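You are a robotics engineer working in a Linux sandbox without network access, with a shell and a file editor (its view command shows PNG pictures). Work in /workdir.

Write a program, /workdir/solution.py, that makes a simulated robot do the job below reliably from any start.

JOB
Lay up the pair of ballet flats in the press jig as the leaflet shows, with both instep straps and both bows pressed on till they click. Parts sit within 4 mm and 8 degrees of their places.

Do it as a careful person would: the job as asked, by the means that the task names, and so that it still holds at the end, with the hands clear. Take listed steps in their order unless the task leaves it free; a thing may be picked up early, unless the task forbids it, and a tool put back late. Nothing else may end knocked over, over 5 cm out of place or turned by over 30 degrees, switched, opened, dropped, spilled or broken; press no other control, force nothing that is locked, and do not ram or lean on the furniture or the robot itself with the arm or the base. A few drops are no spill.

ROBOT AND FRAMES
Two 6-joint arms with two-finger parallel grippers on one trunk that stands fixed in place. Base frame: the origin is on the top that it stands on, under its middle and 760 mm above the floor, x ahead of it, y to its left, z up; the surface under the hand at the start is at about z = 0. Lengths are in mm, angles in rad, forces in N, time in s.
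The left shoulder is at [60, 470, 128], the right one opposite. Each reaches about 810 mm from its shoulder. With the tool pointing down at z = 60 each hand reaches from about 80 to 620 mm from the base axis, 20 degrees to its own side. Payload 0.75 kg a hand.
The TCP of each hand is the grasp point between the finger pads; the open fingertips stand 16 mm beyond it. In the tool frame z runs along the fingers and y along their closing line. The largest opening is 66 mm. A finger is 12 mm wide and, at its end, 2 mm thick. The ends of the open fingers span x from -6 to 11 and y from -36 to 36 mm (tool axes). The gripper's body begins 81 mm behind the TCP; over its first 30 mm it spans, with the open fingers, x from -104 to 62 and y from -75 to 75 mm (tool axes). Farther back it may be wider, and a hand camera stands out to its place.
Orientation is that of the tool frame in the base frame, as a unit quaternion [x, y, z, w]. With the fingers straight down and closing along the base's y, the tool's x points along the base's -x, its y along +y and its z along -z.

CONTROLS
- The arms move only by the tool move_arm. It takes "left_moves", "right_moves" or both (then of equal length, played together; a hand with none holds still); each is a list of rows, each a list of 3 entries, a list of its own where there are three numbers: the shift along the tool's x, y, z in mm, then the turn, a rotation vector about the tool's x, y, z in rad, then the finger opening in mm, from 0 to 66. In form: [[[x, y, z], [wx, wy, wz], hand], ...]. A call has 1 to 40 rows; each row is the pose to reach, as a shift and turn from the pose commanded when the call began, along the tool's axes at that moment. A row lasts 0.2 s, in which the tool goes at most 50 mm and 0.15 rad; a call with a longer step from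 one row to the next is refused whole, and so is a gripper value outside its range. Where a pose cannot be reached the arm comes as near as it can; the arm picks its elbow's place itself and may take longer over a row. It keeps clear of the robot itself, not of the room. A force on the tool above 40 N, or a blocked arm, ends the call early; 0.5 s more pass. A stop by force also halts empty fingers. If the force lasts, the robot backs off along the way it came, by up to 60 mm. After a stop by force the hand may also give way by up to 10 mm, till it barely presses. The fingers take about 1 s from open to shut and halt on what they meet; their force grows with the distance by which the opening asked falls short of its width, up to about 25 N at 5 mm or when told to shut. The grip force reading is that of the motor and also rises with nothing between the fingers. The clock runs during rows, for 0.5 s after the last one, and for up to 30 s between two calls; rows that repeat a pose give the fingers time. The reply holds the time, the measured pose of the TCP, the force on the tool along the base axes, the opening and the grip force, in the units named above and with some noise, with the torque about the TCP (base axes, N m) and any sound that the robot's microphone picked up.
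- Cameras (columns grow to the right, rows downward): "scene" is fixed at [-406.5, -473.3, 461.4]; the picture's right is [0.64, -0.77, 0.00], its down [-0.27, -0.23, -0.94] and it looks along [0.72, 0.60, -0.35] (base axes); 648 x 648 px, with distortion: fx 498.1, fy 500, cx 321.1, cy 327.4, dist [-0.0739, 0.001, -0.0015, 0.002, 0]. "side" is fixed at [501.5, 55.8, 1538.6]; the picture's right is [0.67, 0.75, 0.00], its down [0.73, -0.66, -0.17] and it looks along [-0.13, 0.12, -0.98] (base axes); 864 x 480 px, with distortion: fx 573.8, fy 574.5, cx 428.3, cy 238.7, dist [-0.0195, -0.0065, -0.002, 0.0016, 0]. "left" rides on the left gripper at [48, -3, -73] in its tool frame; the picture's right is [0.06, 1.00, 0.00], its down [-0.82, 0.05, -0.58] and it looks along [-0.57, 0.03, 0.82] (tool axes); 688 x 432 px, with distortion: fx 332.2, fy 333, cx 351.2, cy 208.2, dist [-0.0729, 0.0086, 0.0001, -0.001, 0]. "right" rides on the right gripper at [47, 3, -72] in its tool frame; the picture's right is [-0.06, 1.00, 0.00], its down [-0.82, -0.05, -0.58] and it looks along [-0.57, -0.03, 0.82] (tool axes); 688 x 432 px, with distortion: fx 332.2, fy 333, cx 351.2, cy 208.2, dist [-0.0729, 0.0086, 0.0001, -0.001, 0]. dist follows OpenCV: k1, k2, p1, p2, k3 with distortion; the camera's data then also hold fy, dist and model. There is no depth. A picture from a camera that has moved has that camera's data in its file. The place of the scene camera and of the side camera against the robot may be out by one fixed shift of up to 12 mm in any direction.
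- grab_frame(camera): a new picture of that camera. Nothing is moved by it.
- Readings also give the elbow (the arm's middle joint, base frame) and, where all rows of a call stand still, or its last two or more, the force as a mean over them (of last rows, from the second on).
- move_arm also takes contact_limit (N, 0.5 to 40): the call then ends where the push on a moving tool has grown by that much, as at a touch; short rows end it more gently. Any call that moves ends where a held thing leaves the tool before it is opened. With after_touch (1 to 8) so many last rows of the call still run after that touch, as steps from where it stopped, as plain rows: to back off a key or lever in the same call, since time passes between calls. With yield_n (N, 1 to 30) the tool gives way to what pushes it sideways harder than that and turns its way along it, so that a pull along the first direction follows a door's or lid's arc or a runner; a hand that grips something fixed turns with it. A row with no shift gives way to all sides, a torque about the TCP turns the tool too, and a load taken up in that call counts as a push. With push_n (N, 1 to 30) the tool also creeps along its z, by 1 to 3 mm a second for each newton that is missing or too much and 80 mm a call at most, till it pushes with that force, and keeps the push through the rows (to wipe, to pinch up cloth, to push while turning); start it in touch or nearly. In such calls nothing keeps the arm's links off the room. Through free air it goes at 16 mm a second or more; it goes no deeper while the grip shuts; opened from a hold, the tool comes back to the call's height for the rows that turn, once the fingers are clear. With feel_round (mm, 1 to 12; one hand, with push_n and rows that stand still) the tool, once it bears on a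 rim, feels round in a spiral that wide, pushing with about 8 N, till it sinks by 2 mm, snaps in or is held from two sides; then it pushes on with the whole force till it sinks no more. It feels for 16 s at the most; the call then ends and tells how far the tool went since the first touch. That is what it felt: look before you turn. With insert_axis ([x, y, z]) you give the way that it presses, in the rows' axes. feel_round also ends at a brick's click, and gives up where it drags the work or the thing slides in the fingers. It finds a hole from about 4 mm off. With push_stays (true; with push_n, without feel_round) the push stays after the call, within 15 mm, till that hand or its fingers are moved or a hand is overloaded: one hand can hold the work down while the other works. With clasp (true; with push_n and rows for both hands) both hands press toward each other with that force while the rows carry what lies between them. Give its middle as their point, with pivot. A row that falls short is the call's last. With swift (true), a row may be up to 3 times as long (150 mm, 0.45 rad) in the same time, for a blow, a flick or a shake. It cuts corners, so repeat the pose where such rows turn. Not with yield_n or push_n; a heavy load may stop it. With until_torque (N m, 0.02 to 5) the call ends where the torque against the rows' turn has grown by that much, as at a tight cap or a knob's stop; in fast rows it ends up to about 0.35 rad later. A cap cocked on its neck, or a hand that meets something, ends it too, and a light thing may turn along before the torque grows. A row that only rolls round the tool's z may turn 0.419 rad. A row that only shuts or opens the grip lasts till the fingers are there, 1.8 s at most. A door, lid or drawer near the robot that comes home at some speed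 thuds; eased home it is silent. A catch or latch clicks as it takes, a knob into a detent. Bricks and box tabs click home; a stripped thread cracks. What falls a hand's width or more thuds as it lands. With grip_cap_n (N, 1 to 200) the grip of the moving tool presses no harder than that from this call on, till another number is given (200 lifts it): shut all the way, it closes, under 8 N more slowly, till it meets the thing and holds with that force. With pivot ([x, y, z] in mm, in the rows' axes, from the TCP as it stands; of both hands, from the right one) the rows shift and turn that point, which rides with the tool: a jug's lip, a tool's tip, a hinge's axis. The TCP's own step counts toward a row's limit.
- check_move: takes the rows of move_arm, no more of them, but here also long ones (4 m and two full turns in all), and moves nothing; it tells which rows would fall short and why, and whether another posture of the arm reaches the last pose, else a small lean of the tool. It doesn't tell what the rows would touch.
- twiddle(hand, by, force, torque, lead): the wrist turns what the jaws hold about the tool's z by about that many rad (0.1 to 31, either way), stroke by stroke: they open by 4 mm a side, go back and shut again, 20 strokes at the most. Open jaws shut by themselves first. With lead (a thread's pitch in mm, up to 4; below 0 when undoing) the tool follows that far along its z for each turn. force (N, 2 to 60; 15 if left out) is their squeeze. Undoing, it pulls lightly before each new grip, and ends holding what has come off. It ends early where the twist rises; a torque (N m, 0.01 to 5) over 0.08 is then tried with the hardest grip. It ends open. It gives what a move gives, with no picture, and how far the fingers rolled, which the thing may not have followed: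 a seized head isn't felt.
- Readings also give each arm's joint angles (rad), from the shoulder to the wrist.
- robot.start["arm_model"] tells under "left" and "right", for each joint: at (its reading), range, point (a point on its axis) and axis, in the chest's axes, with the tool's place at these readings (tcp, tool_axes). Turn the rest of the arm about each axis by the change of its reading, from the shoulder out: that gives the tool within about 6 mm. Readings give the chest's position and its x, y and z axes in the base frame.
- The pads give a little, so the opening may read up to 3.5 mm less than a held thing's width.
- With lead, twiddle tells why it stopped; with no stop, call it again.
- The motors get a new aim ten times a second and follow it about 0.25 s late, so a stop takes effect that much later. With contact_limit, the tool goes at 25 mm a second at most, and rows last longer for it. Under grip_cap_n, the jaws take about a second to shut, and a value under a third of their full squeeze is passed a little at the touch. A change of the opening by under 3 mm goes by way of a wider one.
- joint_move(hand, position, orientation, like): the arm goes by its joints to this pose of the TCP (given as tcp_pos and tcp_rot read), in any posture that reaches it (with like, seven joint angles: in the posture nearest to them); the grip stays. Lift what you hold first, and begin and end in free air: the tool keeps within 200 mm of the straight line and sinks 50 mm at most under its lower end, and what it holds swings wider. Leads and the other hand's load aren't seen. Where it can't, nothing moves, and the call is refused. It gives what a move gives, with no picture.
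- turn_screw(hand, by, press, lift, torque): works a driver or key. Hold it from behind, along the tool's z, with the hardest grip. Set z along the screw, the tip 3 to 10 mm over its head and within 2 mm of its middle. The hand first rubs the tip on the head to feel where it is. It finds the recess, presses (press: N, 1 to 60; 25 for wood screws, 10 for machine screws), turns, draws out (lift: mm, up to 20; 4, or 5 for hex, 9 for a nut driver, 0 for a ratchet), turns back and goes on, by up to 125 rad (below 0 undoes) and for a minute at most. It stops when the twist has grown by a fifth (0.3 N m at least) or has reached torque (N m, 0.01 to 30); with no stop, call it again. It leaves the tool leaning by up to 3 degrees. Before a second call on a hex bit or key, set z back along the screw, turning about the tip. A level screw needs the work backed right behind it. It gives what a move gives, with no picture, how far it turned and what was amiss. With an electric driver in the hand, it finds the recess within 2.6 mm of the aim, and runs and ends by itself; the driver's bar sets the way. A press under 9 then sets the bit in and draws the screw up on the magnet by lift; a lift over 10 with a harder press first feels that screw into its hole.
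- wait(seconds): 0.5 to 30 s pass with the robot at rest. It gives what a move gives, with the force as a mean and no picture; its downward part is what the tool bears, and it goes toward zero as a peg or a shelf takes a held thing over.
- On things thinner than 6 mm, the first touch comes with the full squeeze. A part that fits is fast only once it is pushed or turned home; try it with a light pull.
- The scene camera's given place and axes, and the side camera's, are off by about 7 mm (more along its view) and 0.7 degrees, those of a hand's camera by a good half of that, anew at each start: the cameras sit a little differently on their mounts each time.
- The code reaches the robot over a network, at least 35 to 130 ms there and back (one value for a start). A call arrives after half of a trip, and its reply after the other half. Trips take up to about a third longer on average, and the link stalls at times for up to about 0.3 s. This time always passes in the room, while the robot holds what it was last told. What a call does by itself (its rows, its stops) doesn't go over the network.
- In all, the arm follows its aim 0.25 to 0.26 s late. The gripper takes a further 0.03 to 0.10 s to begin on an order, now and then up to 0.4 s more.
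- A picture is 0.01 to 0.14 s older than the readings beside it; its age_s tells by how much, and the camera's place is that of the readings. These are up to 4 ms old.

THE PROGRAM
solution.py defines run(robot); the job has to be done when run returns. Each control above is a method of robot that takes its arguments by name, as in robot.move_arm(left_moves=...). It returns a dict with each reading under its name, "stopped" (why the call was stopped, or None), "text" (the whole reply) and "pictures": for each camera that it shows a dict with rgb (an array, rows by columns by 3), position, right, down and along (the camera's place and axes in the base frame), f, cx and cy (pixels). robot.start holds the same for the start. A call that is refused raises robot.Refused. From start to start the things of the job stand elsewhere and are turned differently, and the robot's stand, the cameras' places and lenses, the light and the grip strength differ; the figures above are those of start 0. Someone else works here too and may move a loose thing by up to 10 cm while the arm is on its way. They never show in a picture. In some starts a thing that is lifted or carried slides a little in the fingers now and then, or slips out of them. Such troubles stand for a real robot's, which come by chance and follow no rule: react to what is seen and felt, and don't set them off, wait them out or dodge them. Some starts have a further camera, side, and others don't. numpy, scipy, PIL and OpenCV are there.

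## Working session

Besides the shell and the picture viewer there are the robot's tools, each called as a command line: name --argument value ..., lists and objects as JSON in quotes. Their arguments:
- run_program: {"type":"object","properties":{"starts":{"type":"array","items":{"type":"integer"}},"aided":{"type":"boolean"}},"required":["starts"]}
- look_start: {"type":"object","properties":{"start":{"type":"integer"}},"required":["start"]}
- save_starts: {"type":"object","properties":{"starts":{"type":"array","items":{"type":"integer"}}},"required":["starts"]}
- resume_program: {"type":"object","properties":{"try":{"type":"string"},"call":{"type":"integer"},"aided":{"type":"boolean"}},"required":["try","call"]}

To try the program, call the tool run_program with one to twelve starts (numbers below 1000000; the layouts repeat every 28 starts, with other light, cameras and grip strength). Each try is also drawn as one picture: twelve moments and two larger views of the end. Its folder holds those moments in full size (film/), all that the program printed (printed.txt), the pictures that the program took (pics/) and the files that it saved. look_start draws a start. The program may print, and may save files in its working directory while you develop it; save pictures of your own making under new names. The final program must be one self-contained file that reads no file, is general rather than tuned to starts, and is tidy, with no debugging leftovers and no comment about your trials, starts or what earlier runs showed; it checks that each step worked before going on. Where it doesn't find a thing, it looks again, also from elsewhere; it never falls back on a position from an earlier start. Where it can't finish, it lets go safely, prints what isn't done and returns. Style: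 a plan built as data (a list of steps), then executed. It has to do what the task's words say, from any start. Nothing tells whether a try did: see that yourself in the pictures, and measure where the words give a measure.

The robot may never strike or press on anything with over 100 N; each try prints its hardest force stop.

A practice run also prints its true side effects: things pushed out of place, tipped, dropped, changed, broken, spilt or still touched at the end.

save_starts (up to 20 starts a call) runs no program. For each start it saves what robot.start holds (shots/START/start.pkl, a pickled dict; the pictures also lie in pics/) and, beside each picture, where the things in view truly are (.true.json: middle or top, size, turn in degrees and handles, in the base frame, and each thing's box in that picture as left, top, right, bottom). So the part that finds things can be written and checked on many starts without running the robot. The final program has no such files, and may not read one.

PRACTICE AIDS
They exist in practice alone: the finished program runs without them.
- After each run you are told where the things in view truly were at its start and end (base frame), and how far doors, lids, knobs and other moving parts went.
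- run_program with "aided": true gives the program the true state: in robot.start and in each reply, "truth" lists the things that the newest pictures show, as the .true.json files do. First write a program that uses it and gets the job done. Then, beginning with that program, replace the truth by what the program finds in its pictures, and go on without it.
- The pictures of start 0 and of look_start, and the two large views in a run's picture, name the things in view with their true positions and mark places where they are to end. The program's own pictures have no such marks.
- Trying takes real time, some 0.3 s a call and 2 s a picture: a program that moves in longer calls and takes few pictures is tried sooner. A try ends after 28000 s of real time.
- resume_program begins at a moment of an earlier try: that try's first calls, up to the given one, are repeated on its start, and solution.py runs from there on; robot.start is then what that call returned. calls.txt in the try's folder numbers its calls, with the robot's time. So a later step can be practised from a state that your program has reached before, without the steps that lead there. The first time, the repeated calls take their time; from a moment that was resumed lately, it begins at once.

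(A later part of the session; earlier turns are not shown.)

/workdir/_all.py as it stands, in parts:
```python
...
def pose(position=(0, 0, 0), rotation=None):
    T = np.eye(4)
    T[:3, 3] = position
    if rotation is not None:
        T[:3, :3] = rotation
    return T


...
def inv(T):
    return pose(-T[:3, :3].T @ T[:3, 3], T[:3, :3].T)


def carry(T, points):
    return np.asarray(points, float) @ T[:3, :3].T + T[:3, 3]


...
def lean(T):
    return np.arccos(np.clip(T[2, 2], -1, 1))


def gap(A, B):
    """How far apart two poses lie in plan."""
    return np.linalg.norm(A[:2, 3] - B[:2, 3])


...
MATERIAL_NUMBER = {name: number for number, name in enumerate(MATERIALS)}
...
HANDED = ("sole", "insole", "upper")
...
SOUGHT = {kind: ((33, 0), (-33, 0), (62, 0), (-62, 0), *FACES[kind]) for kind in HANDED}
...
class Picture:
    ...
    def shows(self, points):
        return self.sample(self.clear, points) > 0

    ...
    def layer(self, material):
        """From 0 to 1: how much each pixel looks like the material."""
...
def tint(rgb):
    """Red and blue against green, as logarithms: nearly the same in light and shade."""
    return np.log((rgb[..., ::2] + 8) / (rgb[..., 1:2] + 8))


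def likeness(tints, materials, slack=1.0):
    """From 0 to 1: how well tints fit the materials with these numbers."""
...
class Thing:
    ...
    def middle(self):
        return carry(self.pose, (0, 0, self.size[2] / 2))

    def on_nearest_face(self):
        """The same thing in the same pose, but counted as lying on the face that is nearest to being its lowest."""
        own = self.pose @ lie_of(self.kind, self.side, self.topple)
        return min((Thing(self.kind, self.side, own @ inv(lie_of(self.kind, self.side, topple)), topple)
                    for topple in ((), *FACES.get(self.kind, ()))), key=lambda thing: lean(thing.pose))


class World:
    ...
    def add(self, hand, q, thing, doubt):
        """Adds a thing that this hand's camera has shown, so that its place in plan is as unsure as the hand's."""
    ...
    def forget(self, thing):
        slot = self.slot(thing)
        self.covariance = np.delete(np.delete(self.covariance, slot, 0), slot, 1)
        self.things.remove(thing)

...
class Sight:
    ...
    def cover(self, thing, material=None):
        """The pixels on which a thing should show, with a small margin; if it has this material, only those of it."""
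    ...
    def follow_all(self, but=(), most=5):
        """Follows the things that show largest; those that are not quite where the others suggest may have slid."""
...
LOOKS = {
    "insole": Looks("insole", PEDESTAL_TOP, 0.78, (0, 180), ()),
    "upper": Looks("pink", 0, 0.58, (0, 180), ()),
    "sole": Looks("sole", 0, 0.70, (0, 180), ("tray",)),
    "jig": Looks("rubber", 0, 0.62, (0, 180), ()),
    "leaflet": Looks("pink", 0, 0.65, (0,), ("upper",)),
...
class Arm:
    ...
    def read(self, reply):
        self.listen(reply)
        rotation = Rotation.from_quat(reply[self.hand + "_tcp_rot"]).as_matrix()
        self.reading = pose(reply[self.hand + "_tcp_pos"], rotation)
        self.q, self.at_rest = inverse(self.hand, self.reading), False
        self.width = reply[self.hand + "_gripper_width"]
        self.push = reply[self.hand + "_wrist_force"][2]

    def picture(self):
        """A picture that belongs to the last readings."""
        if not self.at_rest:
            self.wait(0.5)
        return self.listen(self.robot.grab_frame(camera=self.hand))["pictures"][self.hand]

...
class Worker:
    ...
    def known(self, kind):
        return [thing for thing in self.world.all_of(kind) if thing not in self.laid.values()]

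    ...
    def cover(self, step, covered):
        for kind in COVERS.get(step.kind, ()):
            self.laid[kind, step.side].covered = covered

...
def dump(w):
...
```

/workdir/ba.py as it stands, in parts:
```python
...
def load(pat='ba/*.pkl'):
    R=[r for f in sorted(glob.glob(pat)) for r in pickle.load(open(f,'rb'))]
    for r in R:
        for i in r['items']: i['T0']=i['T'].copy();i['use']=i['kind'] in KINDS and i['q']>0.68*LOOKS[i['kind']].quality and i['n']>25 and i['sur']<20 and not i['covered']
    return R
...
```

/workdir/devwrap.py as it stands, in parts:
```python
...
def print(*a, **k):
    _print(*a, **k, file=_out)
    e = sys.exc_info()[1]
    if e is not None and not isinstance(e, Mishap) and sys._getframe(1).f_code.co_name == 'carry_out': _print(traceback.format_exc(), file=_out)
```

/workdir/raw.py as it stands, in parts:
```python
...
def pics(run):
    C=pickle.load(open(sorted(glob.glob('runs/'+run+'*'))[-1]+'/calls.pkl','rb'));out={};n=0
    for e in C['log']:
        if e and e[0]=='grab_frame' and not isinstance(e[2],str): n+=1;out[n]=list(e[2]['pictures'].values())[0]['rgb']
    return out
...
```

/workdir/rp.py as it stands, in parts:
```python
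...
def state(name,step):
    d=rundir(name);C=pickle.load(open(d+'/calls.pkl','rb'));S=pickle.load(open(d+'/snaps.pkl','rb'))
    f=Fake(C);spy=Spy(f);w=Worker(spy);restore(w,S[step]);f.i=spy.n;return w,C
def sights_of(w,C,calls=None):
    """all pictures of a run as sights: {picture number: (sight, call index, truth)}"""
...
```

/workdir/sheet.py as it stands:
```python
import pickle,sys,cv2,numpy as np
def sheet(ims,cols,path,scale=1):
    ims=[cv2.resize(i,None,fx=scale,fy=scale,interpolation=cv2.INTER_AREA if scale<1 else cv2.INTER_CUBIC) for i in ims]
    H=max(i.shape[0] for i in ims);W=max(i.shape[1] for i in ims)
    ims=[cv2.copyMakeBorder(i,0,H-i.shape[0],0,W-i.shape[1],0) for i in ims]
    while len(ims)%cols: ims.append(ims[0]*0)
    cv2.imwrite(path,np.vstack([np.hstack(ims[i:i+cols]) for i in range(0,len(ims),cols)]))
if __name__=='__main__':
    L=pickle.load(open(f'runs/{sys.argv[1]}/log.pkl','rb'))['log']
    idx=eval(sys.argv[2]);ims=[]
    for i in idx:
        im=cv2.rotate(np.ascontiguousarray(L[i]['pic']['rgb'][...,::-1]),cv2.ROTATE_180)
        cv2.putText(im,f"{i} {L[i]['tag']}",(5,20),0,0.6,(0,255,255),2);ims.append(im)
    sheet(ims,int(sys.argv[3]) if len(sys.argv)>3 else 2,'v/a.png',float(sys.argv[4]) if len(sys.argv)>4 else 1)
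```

View /workdir/v/a.png

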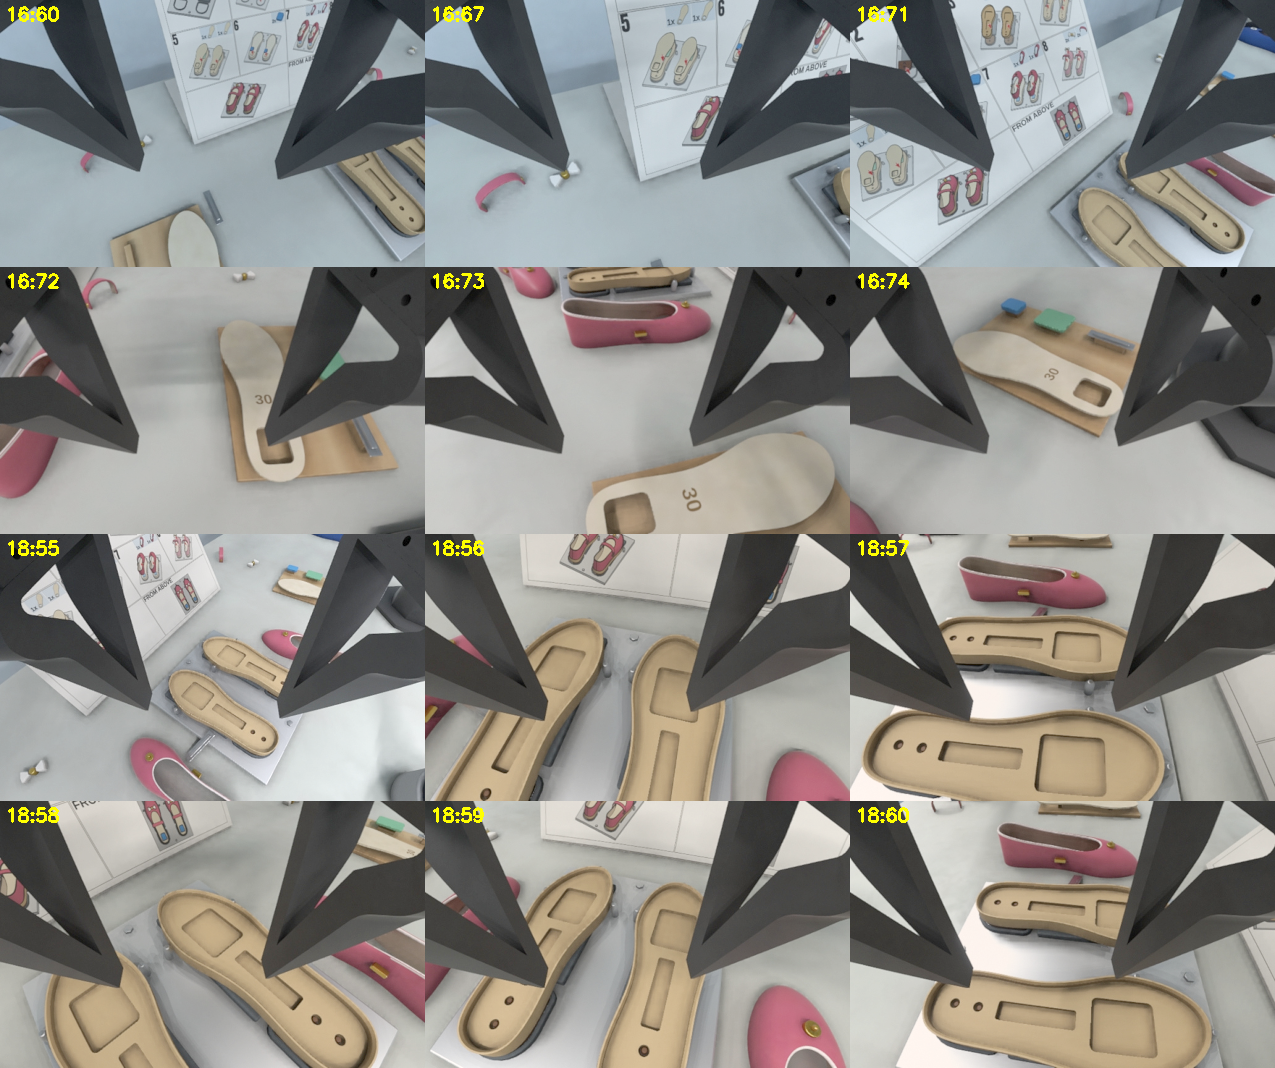

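```bash
cd /workdir && cat > t44.py <<'EOF'
# collects search views with the true place of the stray: python3 t44.py kind pattern
from t36 import *
import copy
kind=sys.argv[1];out=[]
for d in sorted(glob.glob('/workdir/runs/02[3-9]*')+glob.glob('/workdir/runs/03*')):
    if not os.path.exists(d+'/calls.pkl') or not os.path.exists(d+'/snaps.pkl'): continue
    step=None;pics=[];seen=set()
    for l in open(d+'/log.txt'):
        m=re.match(r'STEP (\w+) (-?1) ',l)
        if m: step=(m[1],int(m[2]))
        m=re.match(r'\s+LOST (\w+) \[(.*?)\]',l)
        if m and m[1]==kind: pics=[];around=np.array(m[2].split(),float)
        m=re.match(r'\s+pic(\d+) c\d+ (\S+)',l)
        if m: pics.append((int(m[1]),m[2]))
        m=re.match(r'\s+SEARCH (\w+) (\d+) views.*TRUE \[(.*?)\] (\S+) tilt (\d+)',l)
        if m and m[1]==kind and step and step[0]==kind:
            true=np.array(m[3].split(','),float)
            key=(step,tuple(true))
            if key in seen: continue
            seen.add(key)
            P=pics[-int(m[2]):]
            out.append(dict(run=os.path.basename(d),step=step,true=true,yaw=float(m[4]),tilt=int(m[5]),pics=P[:40]))
pickle.dump(out,open(f'ev_{kind}.pkl','wb'))
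for e in out: print(e['run'],e['step'],e['true'],e['tilt'],len(e['pics']),sum(t.startswith('search') for _,t in e['pics']))
EOF
python3 t44.py shank
```

```text
023_start64 ('shank', -1) [ 235. -340.   17.] 0 4 1
023_start65 ('shank', 1) [371. 562.  17.] 0 4 1
025_start84 ('shank', -1) [134. -61.   2.] 0 4 1
025_start87 ('shank', 1) [ 233. -229.   17.] 0 11 2
025_start91 ('shank', -1) [300. -52.  23.] 0 5 2
027_start95 ('shank', 1) [377. 528.  17.] 0 4 1
027_start97 ('shank', 1) [383. 374.   2.] 0 4 1
028_start100 ('shank', 1) [335. 471.  17.] 0 4 1
028_start102 ('shank', -1) [ 301. -283.   20.] 0 4 1
028_start103 ('shank', 1) [ 240. -330.   17.] 0 4 1
028_start104 ('shank', 1) [365. 550.  17.] 0 4 1
028_start104 ('shank', -1) [ 243. -303.   17.] 0 4 1
028_start105 ('shank', 1) [345. 228.   2.] 0 4 1
028_start98 ('shank', 1) [300.  51.  23.] 0 4 1
029_start103 ('shank', 1) [346. 241.   2.] 0 21 3
029_start103 ('shank', 1) [ 75. 243.   2.] 0 4 1
029_start103 ('shank', -1) [313. -41.   2.] 0 4 1
029_start105 ('shank', 1) [387. 376.   2.] 0 4 1
029_start105 ('shank', -1) [ 267. -345.   17.] 0 4 1
029_start107 ('shank', 1) [344. 126.   2.] 0 4 1
029_start108 ('shank', 1) [417. 372.   6.] 10 11 2
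029_start109 ('shank', -1) [299. -50.  23.] 0 4 1
029_start110 ('shank', 1) [399. 272.   2.] 180 4 1
029_start111 ('shank', 1) [299.  53.  23.] 0 4 1
029_start111 ('shank', -1) [ 228. -433.   17.] 0 4 1
029_start112 ('shank', 1) [397. 440.   2.] 0 4 1
029_start112 ('shank', -1) [135. -86.   2.] 0 4 1
030_start107 ('shank', 1) [382. 422.  17.] 0 4 1
030_start108 ('shank', 1) [407. 366.   8.] 0 7 1
030_start108 ('shank', 1) [404. 368.   8.] 0 4 1
030_start108 ('shank', -1) [ 349. -224.    2.] 0 4 1
030_start113 ('shank', 1) [379. 525.  17.] 0 4 1
030_start113 ('shank', -1) [ 335. -114.    2.] 0 4 1
030_start113 ('shank', -1) [ 336. -121.    2.] 0 14 2
030_start114 ('shank', 1) [297.  73.  30.] 43 21 3
030_start114 ('shank', -1) [300. -52.  23.] 0 4 1
030_start115 ('shank', 1) [305. 251.  25.] 5 10 1
030_start115 ('shank', -1) [ 234. -228.   17.] 0 4 1
030_start116 ('shank', 1) [384. 300.   2.] 0 11 2
030_start116 ('shank', -1) [283. -63.  27.] 180 4 1
030_start117 ('shank', -1) [247.  -1.   2.] 0 4 1
030_start118 ('shank', 1) [312. 110.   9.] 15 40 6
030_start119 ('shank', 1) [396. 236.   2.] 0 4 1
```

```bash
cd /workdir && cat > t45.py <<'EOF'
# benchmark of single views: python3 t45.py kind part/parts [patch file]
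from t36 import *
import rp
kind=sys.argv[1];part,parts=map(int,sys.argv[2].split('/'))
for f in sys.argv[3:]: exec(open(f).read(),rp.__dict__)
strays=rp._strays if not hasattr(rp,'patched_strays') else rp.patched_strays
E=[e for e in pickle.load(open(f'ev_{kind}.pkl','rb')) if not(kind=='shank' and e['true'][2]==17)]
for e in E[part::parts]:
    pics=[n for n,t in e['pics'] if t.startswith('search')][:6]
    w,C=state(e['run'],e['step'])
    for t in w.world.things: t.__dict__.setdefault('strayed',False)
    K=w.known(kind)
    if K: w.world.forget(max(K,key=lambda t:(t.side==e['step'][1] if kind in HANDED else 0,t.pose[1,3]*e['step'][1])))
    S=sights_of(w,C,pics);row=[]
    for n in pics:
        s=S[n];s.follow_all()
        shown=s.picture.shows(carry(inv(s.camera),e['true']+np.array([[0,0,0],[15,0,0],[-15,0,0],[0,15,0],[0,-15,0]]))).mean()
        t0=time.process_time();f=strays([s],kind,e['step'][1] if kind in HANDED else 1,w.in_the_open);dt=time.process_time()-t0
        thr=0.68*0.95*LOOKS[kind].quality
        real=[i for i,t in enumerate(f) if np.linalg.norm(t.middle[:2]-e['true'][:2])<20]
        ph=[]
        for i,t in enumerate(f):
            if i not in real and t.quality>thr and all(gap(t.pose,o.pose)>15 for o in ph): ph.append(t)
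        rq=f[real[0]].quality if real else 0
        row.append(('%.2f'%rq if shown>.7 else ' -- ')+'/%d/%d'%(sum(t.quality>rq for t in ph),len(ph)))
    print(e['run'][:3],e['run'][9:].rjust(3),e['true'],e['tilt'],*row,'%.1fs'%dt,flush=True)
EOF
(python3 t45.py shank 0/2 > b0.txt &  python3 t45.py shank 1/2 > b1.txt; wait; sort b0.txt b1.txt)
```

```text
025  84 [134. -61.   2.] 0 0.99/0/2 1.4s
025  91 [300. -52.  23.] 0 0.90/0/2 1.00/0/3 2.0s
027  97 [383. 374.   2.] 0 1.00/0/5 1.6s
028  98 [300.  51.  23.] 0 0.87/0/2 1.7s
028 102 [ 301. -283.   20.] 0 0.97/0/4 1.4s
028 105 [345. 228.   2.] 0 0.98/0/2 1.4s
029 103 [ 75. 243.   2.] 0 0.99/0/4 1.5s
029 103 [313. -41.   2.] 0 0.99/0/5 1.5s
029 103 [346. 241.   2.] 0 0.95/0/4  -- /3/3 0.94/0/4 1.7s
029 105 [387. 376.   2.] 0 0.99/0/2 1.6s
029 107 [344. 126.   2.] 0 1.00/0/2 1.6s
029 108 [417. 372.   6.] 10 0.61/1/2  -- /0/3 1.2s
029 109 [299. -50.  23.] 0 0.93/0/2 2.3s
029 110 [399. 272.   2.] 180 0.93/0/7 2.1s
029 111 [299.  53.  23.] 0 0.92/0/2 2.3s
029 112 [135. -86.   2.] 0 0.92/0/5 1.6s
029 112 [397. 440.   2.] 0 0.99/0/3 2.0s
030 108 [ 349. -224.    2.] 0 0.99/0/3 1.3s
030 108 [404. 368.   8.] 0 0.76/0/2 1.7s
030 108 [407. 366.   8.] 0 0.85/0/3 2.1s
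030 113 [ 335. -114.    2.] 0 0.97/0/2 1.9s
030 113 [ 336. -121.    2.] 0  -- /2/2 0.98/0/5 1.6s
030 114 [297.  73.  30.] 43 0.35/1/1 0.50/2/2 0.71/0/4 2.1s
030 114 [300. -52.  23.] 0 0.87/1/5 2.2s
030 115 [305. 251.  25.] 5 0.67/1/2 1.8s
030 116 [283. -63.  27.] 180 0.71/0/2 1.7s
030 116 [384. 300.   2.] 0 0.00/3/3  -- /0/0 1.8s
030 117 [247.  -1.   2.] 0 0.99/0/1 1.8s
030 118 [312. 110.   9.] 15 0.45/4/4  -- /5/5 0.43/3/3 0.00/6/6  -- /7/7  -- /1/1 1.0s
030 119 [396. 236.   2.] 0 0.97/0/5 1.5s
```

```bash
cd /workdir && cat > pA.py <<'EOF'
SOUGHT['shank']=((35,0),(0,35))
_cred=credibility
def credibility(stray,things): return _cred(stray,things)-0.25*(lean(stray.on_nearest_face().pose)>0.95)
EOF
cat > pB.py <<'EOF'
def odd(picture):
    rgb=np.uint8(np.clip(cv2.blur(picture.rgb,(2,2)),0,255));around=cv2.medianBlur(rgb,61)
    return np.minimum(np.abs(np.log((rgb+np.float32(8))/(around+np.float32(8)))).max(2)/0.22,1)
def neutral(picture,material):
    number, rgb = MATERIAL_NUMBER[material], cv2.blur(picture.rgb, (2, 2))
    levels = np.linspace(-1.5, 1.5, 301)
    table = np.float32(likeness(np.stack(np.meshgrid(levels, levels), -1), number, 0.45))
    return np.minimum(1.6*cv2.remap(table, (tint(rgb) + 1.5) * 100, None, cv2.INTER_NEAREST),1)*picture.clear
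MODE=globals().get('MODE','A')
def colour_layer(sight, kind, astray):
    looks, picture = LOOKS[kind], sight.picture
    known = np.zeros(picture.clear.shape, bool)
    for thing in sorted(sight.things, key=lambda thing: thing.pose[2, 3]):
        if thing.kind in (kind, "leaflet") + looks.alike:
            known[sight.cover(thing, 'rubber' if thing.kind=='jig' and MODE=='C' else looks.material if astray else None)] = True
        elif astray and thing.kind in HANDED:
            known[sight.cover(thing)] = False
    L=(picture.layer('steel') if MODE=='A' else neutral(picture,'steel'))*odd(picture)
    return np.float32(np.dstack([L * ~known, picture.clear & ~(known & astray)]))
EOF
echo "MODE='C'" > mC.py; echo "MODE='B'" > mB.py
cat > bb.sh <<'EOF'
k=$1; shift
(python3 t45.py $k 0/2 "$@" > b0.txt &  python3 t45.py $k 1/2 "$@" > b1.txt; wait; sort b0.txt b1.txt)
EOF
chmod +x bb.sh; ./bb.sh shank pA.py > rA.txt; ./bb.sh shank pA.py pB.py > rAA.txt;  ./bb.sh shank pA.py mC.py pB.py > rC.txt; paste <(cut -c1-90 rA.txt | awk '{$NF="";printf "%-85s\n",$0}') <(sed 's/.*\] [0-9]*//' rAA.txt| awk '{$NF="";printf "%-55s\n",$0}') <(sed 's/.*\] [0-9]*//' rC.txt) | tr -s ' ' | tr '\t' '|'
```

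```text
025 84 [134. -61. 2.] 0 0.99/0/4 |0.98/0/1 | 0.98/0/3 2.0s
025 91 [300. -52. 23.] 0 0.80/0/1 0.98/0/3 |0.90/0/2 0.97/0/4 | 0.93/0/2 1.00/0/4 2.5s
027 97 [383. 374. 2.] 0 1.00/0/4 |0.99/0/4 | 0.99/0/3 1.7s
028 98 [300. 51. 23.] 0 0.87/0/1 |0.78/0/0 | 0.86/0/1 1.8s
028 102 [ 301. -283. 20.] 0 0.95/0/2 |0.98/0/2 | 0.64/1/1 1.6s
028 105 [345. 228. 2.] 0 0.98/0/3 |0.97/0/1 | 0.95/0/2 2.1s
029 103 [ 75. 243. 2.] 0 0.99/0/3 |0.99/0/5 | 0.99/0/1 1.6s
029 103 [313. -41. 2.] 0 0.99/0/3 |0.99/0/1 | 0.99/0/1 2.3s
029 103 [346. 241. 2.] 0 0.95/0/2 -- /4/4 0.94/0/3 |0.95/0/2 -- /3/3 0.95/0/5 | 0.96/0/2 -- /1/1 -0.14/4/4 1.9s
029 105 [387. 376. 2.] 0 0.99/0/2 |0.99/0/4 | 0.99/0/4 2.3s
029 107 [344. 126. 2.] 0 1.00/0/1 |1.00/0/1 | 0.99/0/2 1.7s
029 108 [417. 372. 6.] 10 0.60/0/3 -- /2/2 |0.69/1/1 -- /0/1 | 0.76/0/4 -- /1/4 1.9s
029 109 [299. -50. 23.] 0 0.93/0/2 |0.92/0/2 | 0.93/0/2 2.2s
029 110 [399. 272. 2.] 180 0.96/0/4 |0.97/0/6 | 0.96/0/6 2.1s
029 111 [299. 53. 23.] 0 0.87/0/3 |0.89/0/2 | 0.53/2/2 1.6s
029 112 [135. -86. 2.] 0 0.92/0/3 |0.93/0/5 | 0.91/0/6 1.7s
029 112 [397. 440. 2.] 0 0.99/0/5 |1.00/0/5 | 0.99/0/5 1.9s
030 108 [ 349. -224. 2.] 0 0.99/0/2 |0.99/0/3 | 0.99/0/1 1.9s
030 108 [404. 368. 8.] 0 0.80/0/3 |0.80/0/4 | 0.73/0/0 1.6s
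030 108 [407. 366. 8.] 0 0.83/0/4 |0.86/0/4 | 0.86/0/5 1.8s
030 113 [ 335. -114. 2.] 0 0.97/0/3 |0.98/0/3 | 0.98/0/3 1.7s
030 113 [ 336. -121. 2.] 0 -- /2/2 0.95/0/6 |-- /0/0 0.98/0/7 | -- /0/0 0.97/0/2 1.6s
030 114 [297. 73. 30.] 43 -0.20/0/0 0.46/3/3 0.92/0/0 |0.40/2/2 0.49/4/4 0.90/0/2 | 0.00/0/0 0.32/6/6 -0.20/1/1 1.7s
030 114 [300. -52. 23.] 0 0.84/0/2 |0.92/0/4 | 0.90/0/1 1.9s
030 115 [305. 251. 25.] 5 0.81/0/0 |0.73/0/3 | 0.80/0/4 1.6s
030 116 [283. -63. 27.] 180 0.70/1/1 |0.83/0/5 | 0.76/0/1 1.5s
030 116 [384. 300. 2.] 0 0.00/5/5 -- /3/3 |0.99/0/6 -- /5/5 | 0.97/0/3 -- /4/4 1.7s
030 117 [247. -1. 2.] 0 0.99/0/2 |1.00/0/6 | 1.00/0/3 1.5s
030 118 [312. 110. 9.] 15 0.45/3/3 -- /7/7 0.00/3/3 0.62/2/4 -- /4/4 -- /1/1 |0.66/0/1 -- /8/8 0.55/2/4 0.00/5/5 -- /5/5 -- /2/2 | 0.00/2/2 -- /6/6 0.00/3/3 0.66/2/3 -- /2/2 -- /2/2 1.2s
030 119 [396. 236. 2.] 0 0.98/0/4 |0.98/0/3 | 0.98/0/4 1.4s
```

```bash
cd /workdir && for f in runs/0{1,2,3}*/log.txt; do awk -v f=$f '/^lay .*(left the tool|slipped out|does not show in the fingers)/{print substr(f,6,13), substr($0,5,40); print "      prev: " substr(p2,1,90); print "      prev: " substr(p1,1,90); c=1} c&&/LOST/{print "      " $0} c&&/SEARCH/{sub(/.*TRUE/,"TRUE");print "      " $0;c=0} !/!!/{p2=p1;p1=$0}' $f; done | grep -v "prev" | awk '/^0/{if(l)print l;l=$0;next}{l=l $0}END{print l}' | tr -s ' ' | cut -c1-170
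```

```text
023_start68/l right sole: the sole does not show in th LOST sole [ 70. -240. 0.] TRUE [70.0, -239.0, 7.0] 0.0 tilt 0
023_start70/l right sole: the sole does not show in th LOST sole [ 70. -240. 0.] TRUE [318.0, -114.0, 19.0] -6.0 tilt 24
024_start74/l left cushion: a move was stopped (stoppe LOST cushion [305. 526. 69.] TRUE [293.0, 523.0, 17.0] -17.0 tilt 0
024_start75/l right heel: a move was stopped (stopped LOST heel [251. 46. 50.] TRUE [262.0, 31.0, 23.0] -2.0 tilt 4
024_start75/l right upper: a move was stopped (stopped LOST upper [127. -65. 68.] TRUE [132.0, -39.0, 22.0] 90.0 tilt 0
024_start81/l left upper: a move was stopped (stopped LOST upper [137. 60. 100.] TRUE [134.0, 39.0, 22.0] -81.0 tilt 0
025_start84/l right heel: a move was stopped (stopped LOST heel [ 275. -222. 71.] TRUE [298.0, -238.0, 23.0] 144.0 tilt 25
025_start85/l left insole: a move was stopped (stopped LOST insole [295. 439. 69.] TRUE [308.0, 440.0, 17.0] 4.0 tilt 0
025_start88/l right gel: a move was stopped (stopped ( LOST gel [276. -65. 79.] TRUE [252.0, -56.0, 30.0] 3.0 tilt 8
027_start90/l right cushion: the cushion slipped out o LOST cushion [336. -51. 111.] TRUE [332.0, -55.0, 27.0] 181.0 tilt 180
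027_start91/l left cushion: a move was stopped (stoppe LOST cushion [355. 96. 106.] TRUE [309.0, 118.0, 2.0] 1.0 tilt 0
027_start91/l left cushion: a move was stopped (stoppe LOST cushion [150. 262. 30.] TRUE [158.0, 265.0, 2.0] -1.0 tilt 0
027_start91/l left cushion: a move was stopped (stoppe LOST cushion [152. 262. 30.] TRUE [158.0, 268.0, 2.0] 0.0 tilt 0
027_start91/l left upper: a move was stopped (stopped LOST upper [127. 48. 103.] TRUE [121.0, 36.0, 22.0] -76.0 tilt 0
027_start96/l right sole: the sole does not show in th LOST sole [ 70. -240. 0.] TRUE [68.0, -242.0, 7.0] 0.0 tilt 0
028_start98/l right gel: a move was stopped (stopped ( LOST gel [223. -51. 113.] TRUE [165.0, -121.0, 3.0] -56.0 tilt 0
030_start103/ right heel: a move was stopped (stopped LOST heel [357. -92. 103.] TRUE [400.0, -69.0, 13.0] 256.0 tilt 154
030_start103/ left sole: a move was stopped (stopped ( LOST sole [127. 216. 59.] TRUE [139.0, 197.0, 7.0] -89.0 tilt 0
030_start107/ right sole: the sole does not show in th LOST sole [293. -54. 80.] TRUE [316.0, -52.0, 28.0] -1.0 tilt 2
030_start107/ right cushion: a move was stopped (stopp LOST cushion [ 373. -123. 104.] TRUE [404.0, -84.0, 24.0] 230.0 tilt 135
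030_start113/ right shank: the shank does not show in LOST shank [ 70. -240. 0.] TRUE [336.0, -121.0, 2.0] -5.0 tilt 0
030_start116/ right sole: a move was stopped (stopped LOST sole [ 207. -228. 109.] TRUE [162.0, -256.0, 7.0] -4.0 tilt 0
030_start116/ left gel: a move was stopped (stopped (l LOST gel [273. 57. 79.] TRUE [250.0, 57.0, 31.0] -1.0 tilt 11
```

```bash
cd /workdir && cat ed.py && grep -n "§" parts_t.py | head -3; grep -n "FACES\|SOUGHT" parts_t.py; head -20 src/a_geom.py; grep -n "failed_grips" src/*.py devwrap.py
```

```text
def sub(f,a,b):
    s=open(f).read();assert s.count(a)==1,(f,a,s.count(a));open(f,'w').write(s.replace(a,b))
6:LAST = [(§94.7, §-7.4), (§93.5, §2.5), (§85.0, §14.1), (§70.7, §23.3), (§55.4, §28.7), (§38.3, §31.3), (§19.8, §29.9), (§-5.5, §25.5),
7:        (§-39.5, §22.9), (§-69.2, §22.2), (§-88.4, §15.9), (§-94.9, §0.0), (§-88.4, §-15.8), (§-68.7, §-21.8), (§-39.7, §-20.4),
8:        (§-15.9, §-19.8), (§5.8, §-23.4), (§25.6, §-29.1), (§45.3, §-32.1), (§63.5, §-29.7), (§79.1, §-24.6), (§90.7, §-16.1)]
123:FACES = {"sole": (*ON_SIDE, UPSIDE_DOWN), "insole": (UPSIDE_DOWN,), "upper": (*ON_SIDE, UPSIDE_DOWN),
125:SOUGHT = {kind: ((33, 0), (-33, 0), (62, 0), (-62, 0), *FACES[kind]) for kind in HANDED}
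126:SOUGHT.update(strap=(ON_END[0], UPSIDE_DOWN), bow=(ON_END[0],), heel=((48, 0), (-48, 0), (0, 48), (0, -48)))
127:SOUGHT.update(dict.fromkeys(("shank", "cushion", "gel"), ((50, 0), (0, 50))))
import collections
import contextlib
import functools
import itertools
import re

import cv2
import numpy as np
from scipy.interpolate import CubicSpline
from scipy.ndimage import gaussian_filter1d, maximum_filter1d
from scipy.spatial import Delaunay
from scipy.spatial.transform import Rotation


# ---------------------------------------------------------------- poses (4 x 4, mm)

def pose(position=(0, 0, 0), rotation=None):
    T = np.eye(4)
    T[:3, 3] = position
    if rotation is not None:
src/f_world.py:22:        self.holder, self.finder, self.failed_grips = None, None, []
src/k_grips.py:89:        cost += min(grip.z - wanted.z, 3) ** 2 / 4 + 4 * (abs(grip.x) > 40) + 4 * thing.failed_grips.count((grip.x, grip.turn))
src/l_worker.py:163:            if len(thing.failed_grips) > 2:
src/l_worker.py:226:            thing.failed_grips.append((grip.x, grip.turn))
src/l_worker.py:329:            thing.failed_grips.append(None)
```

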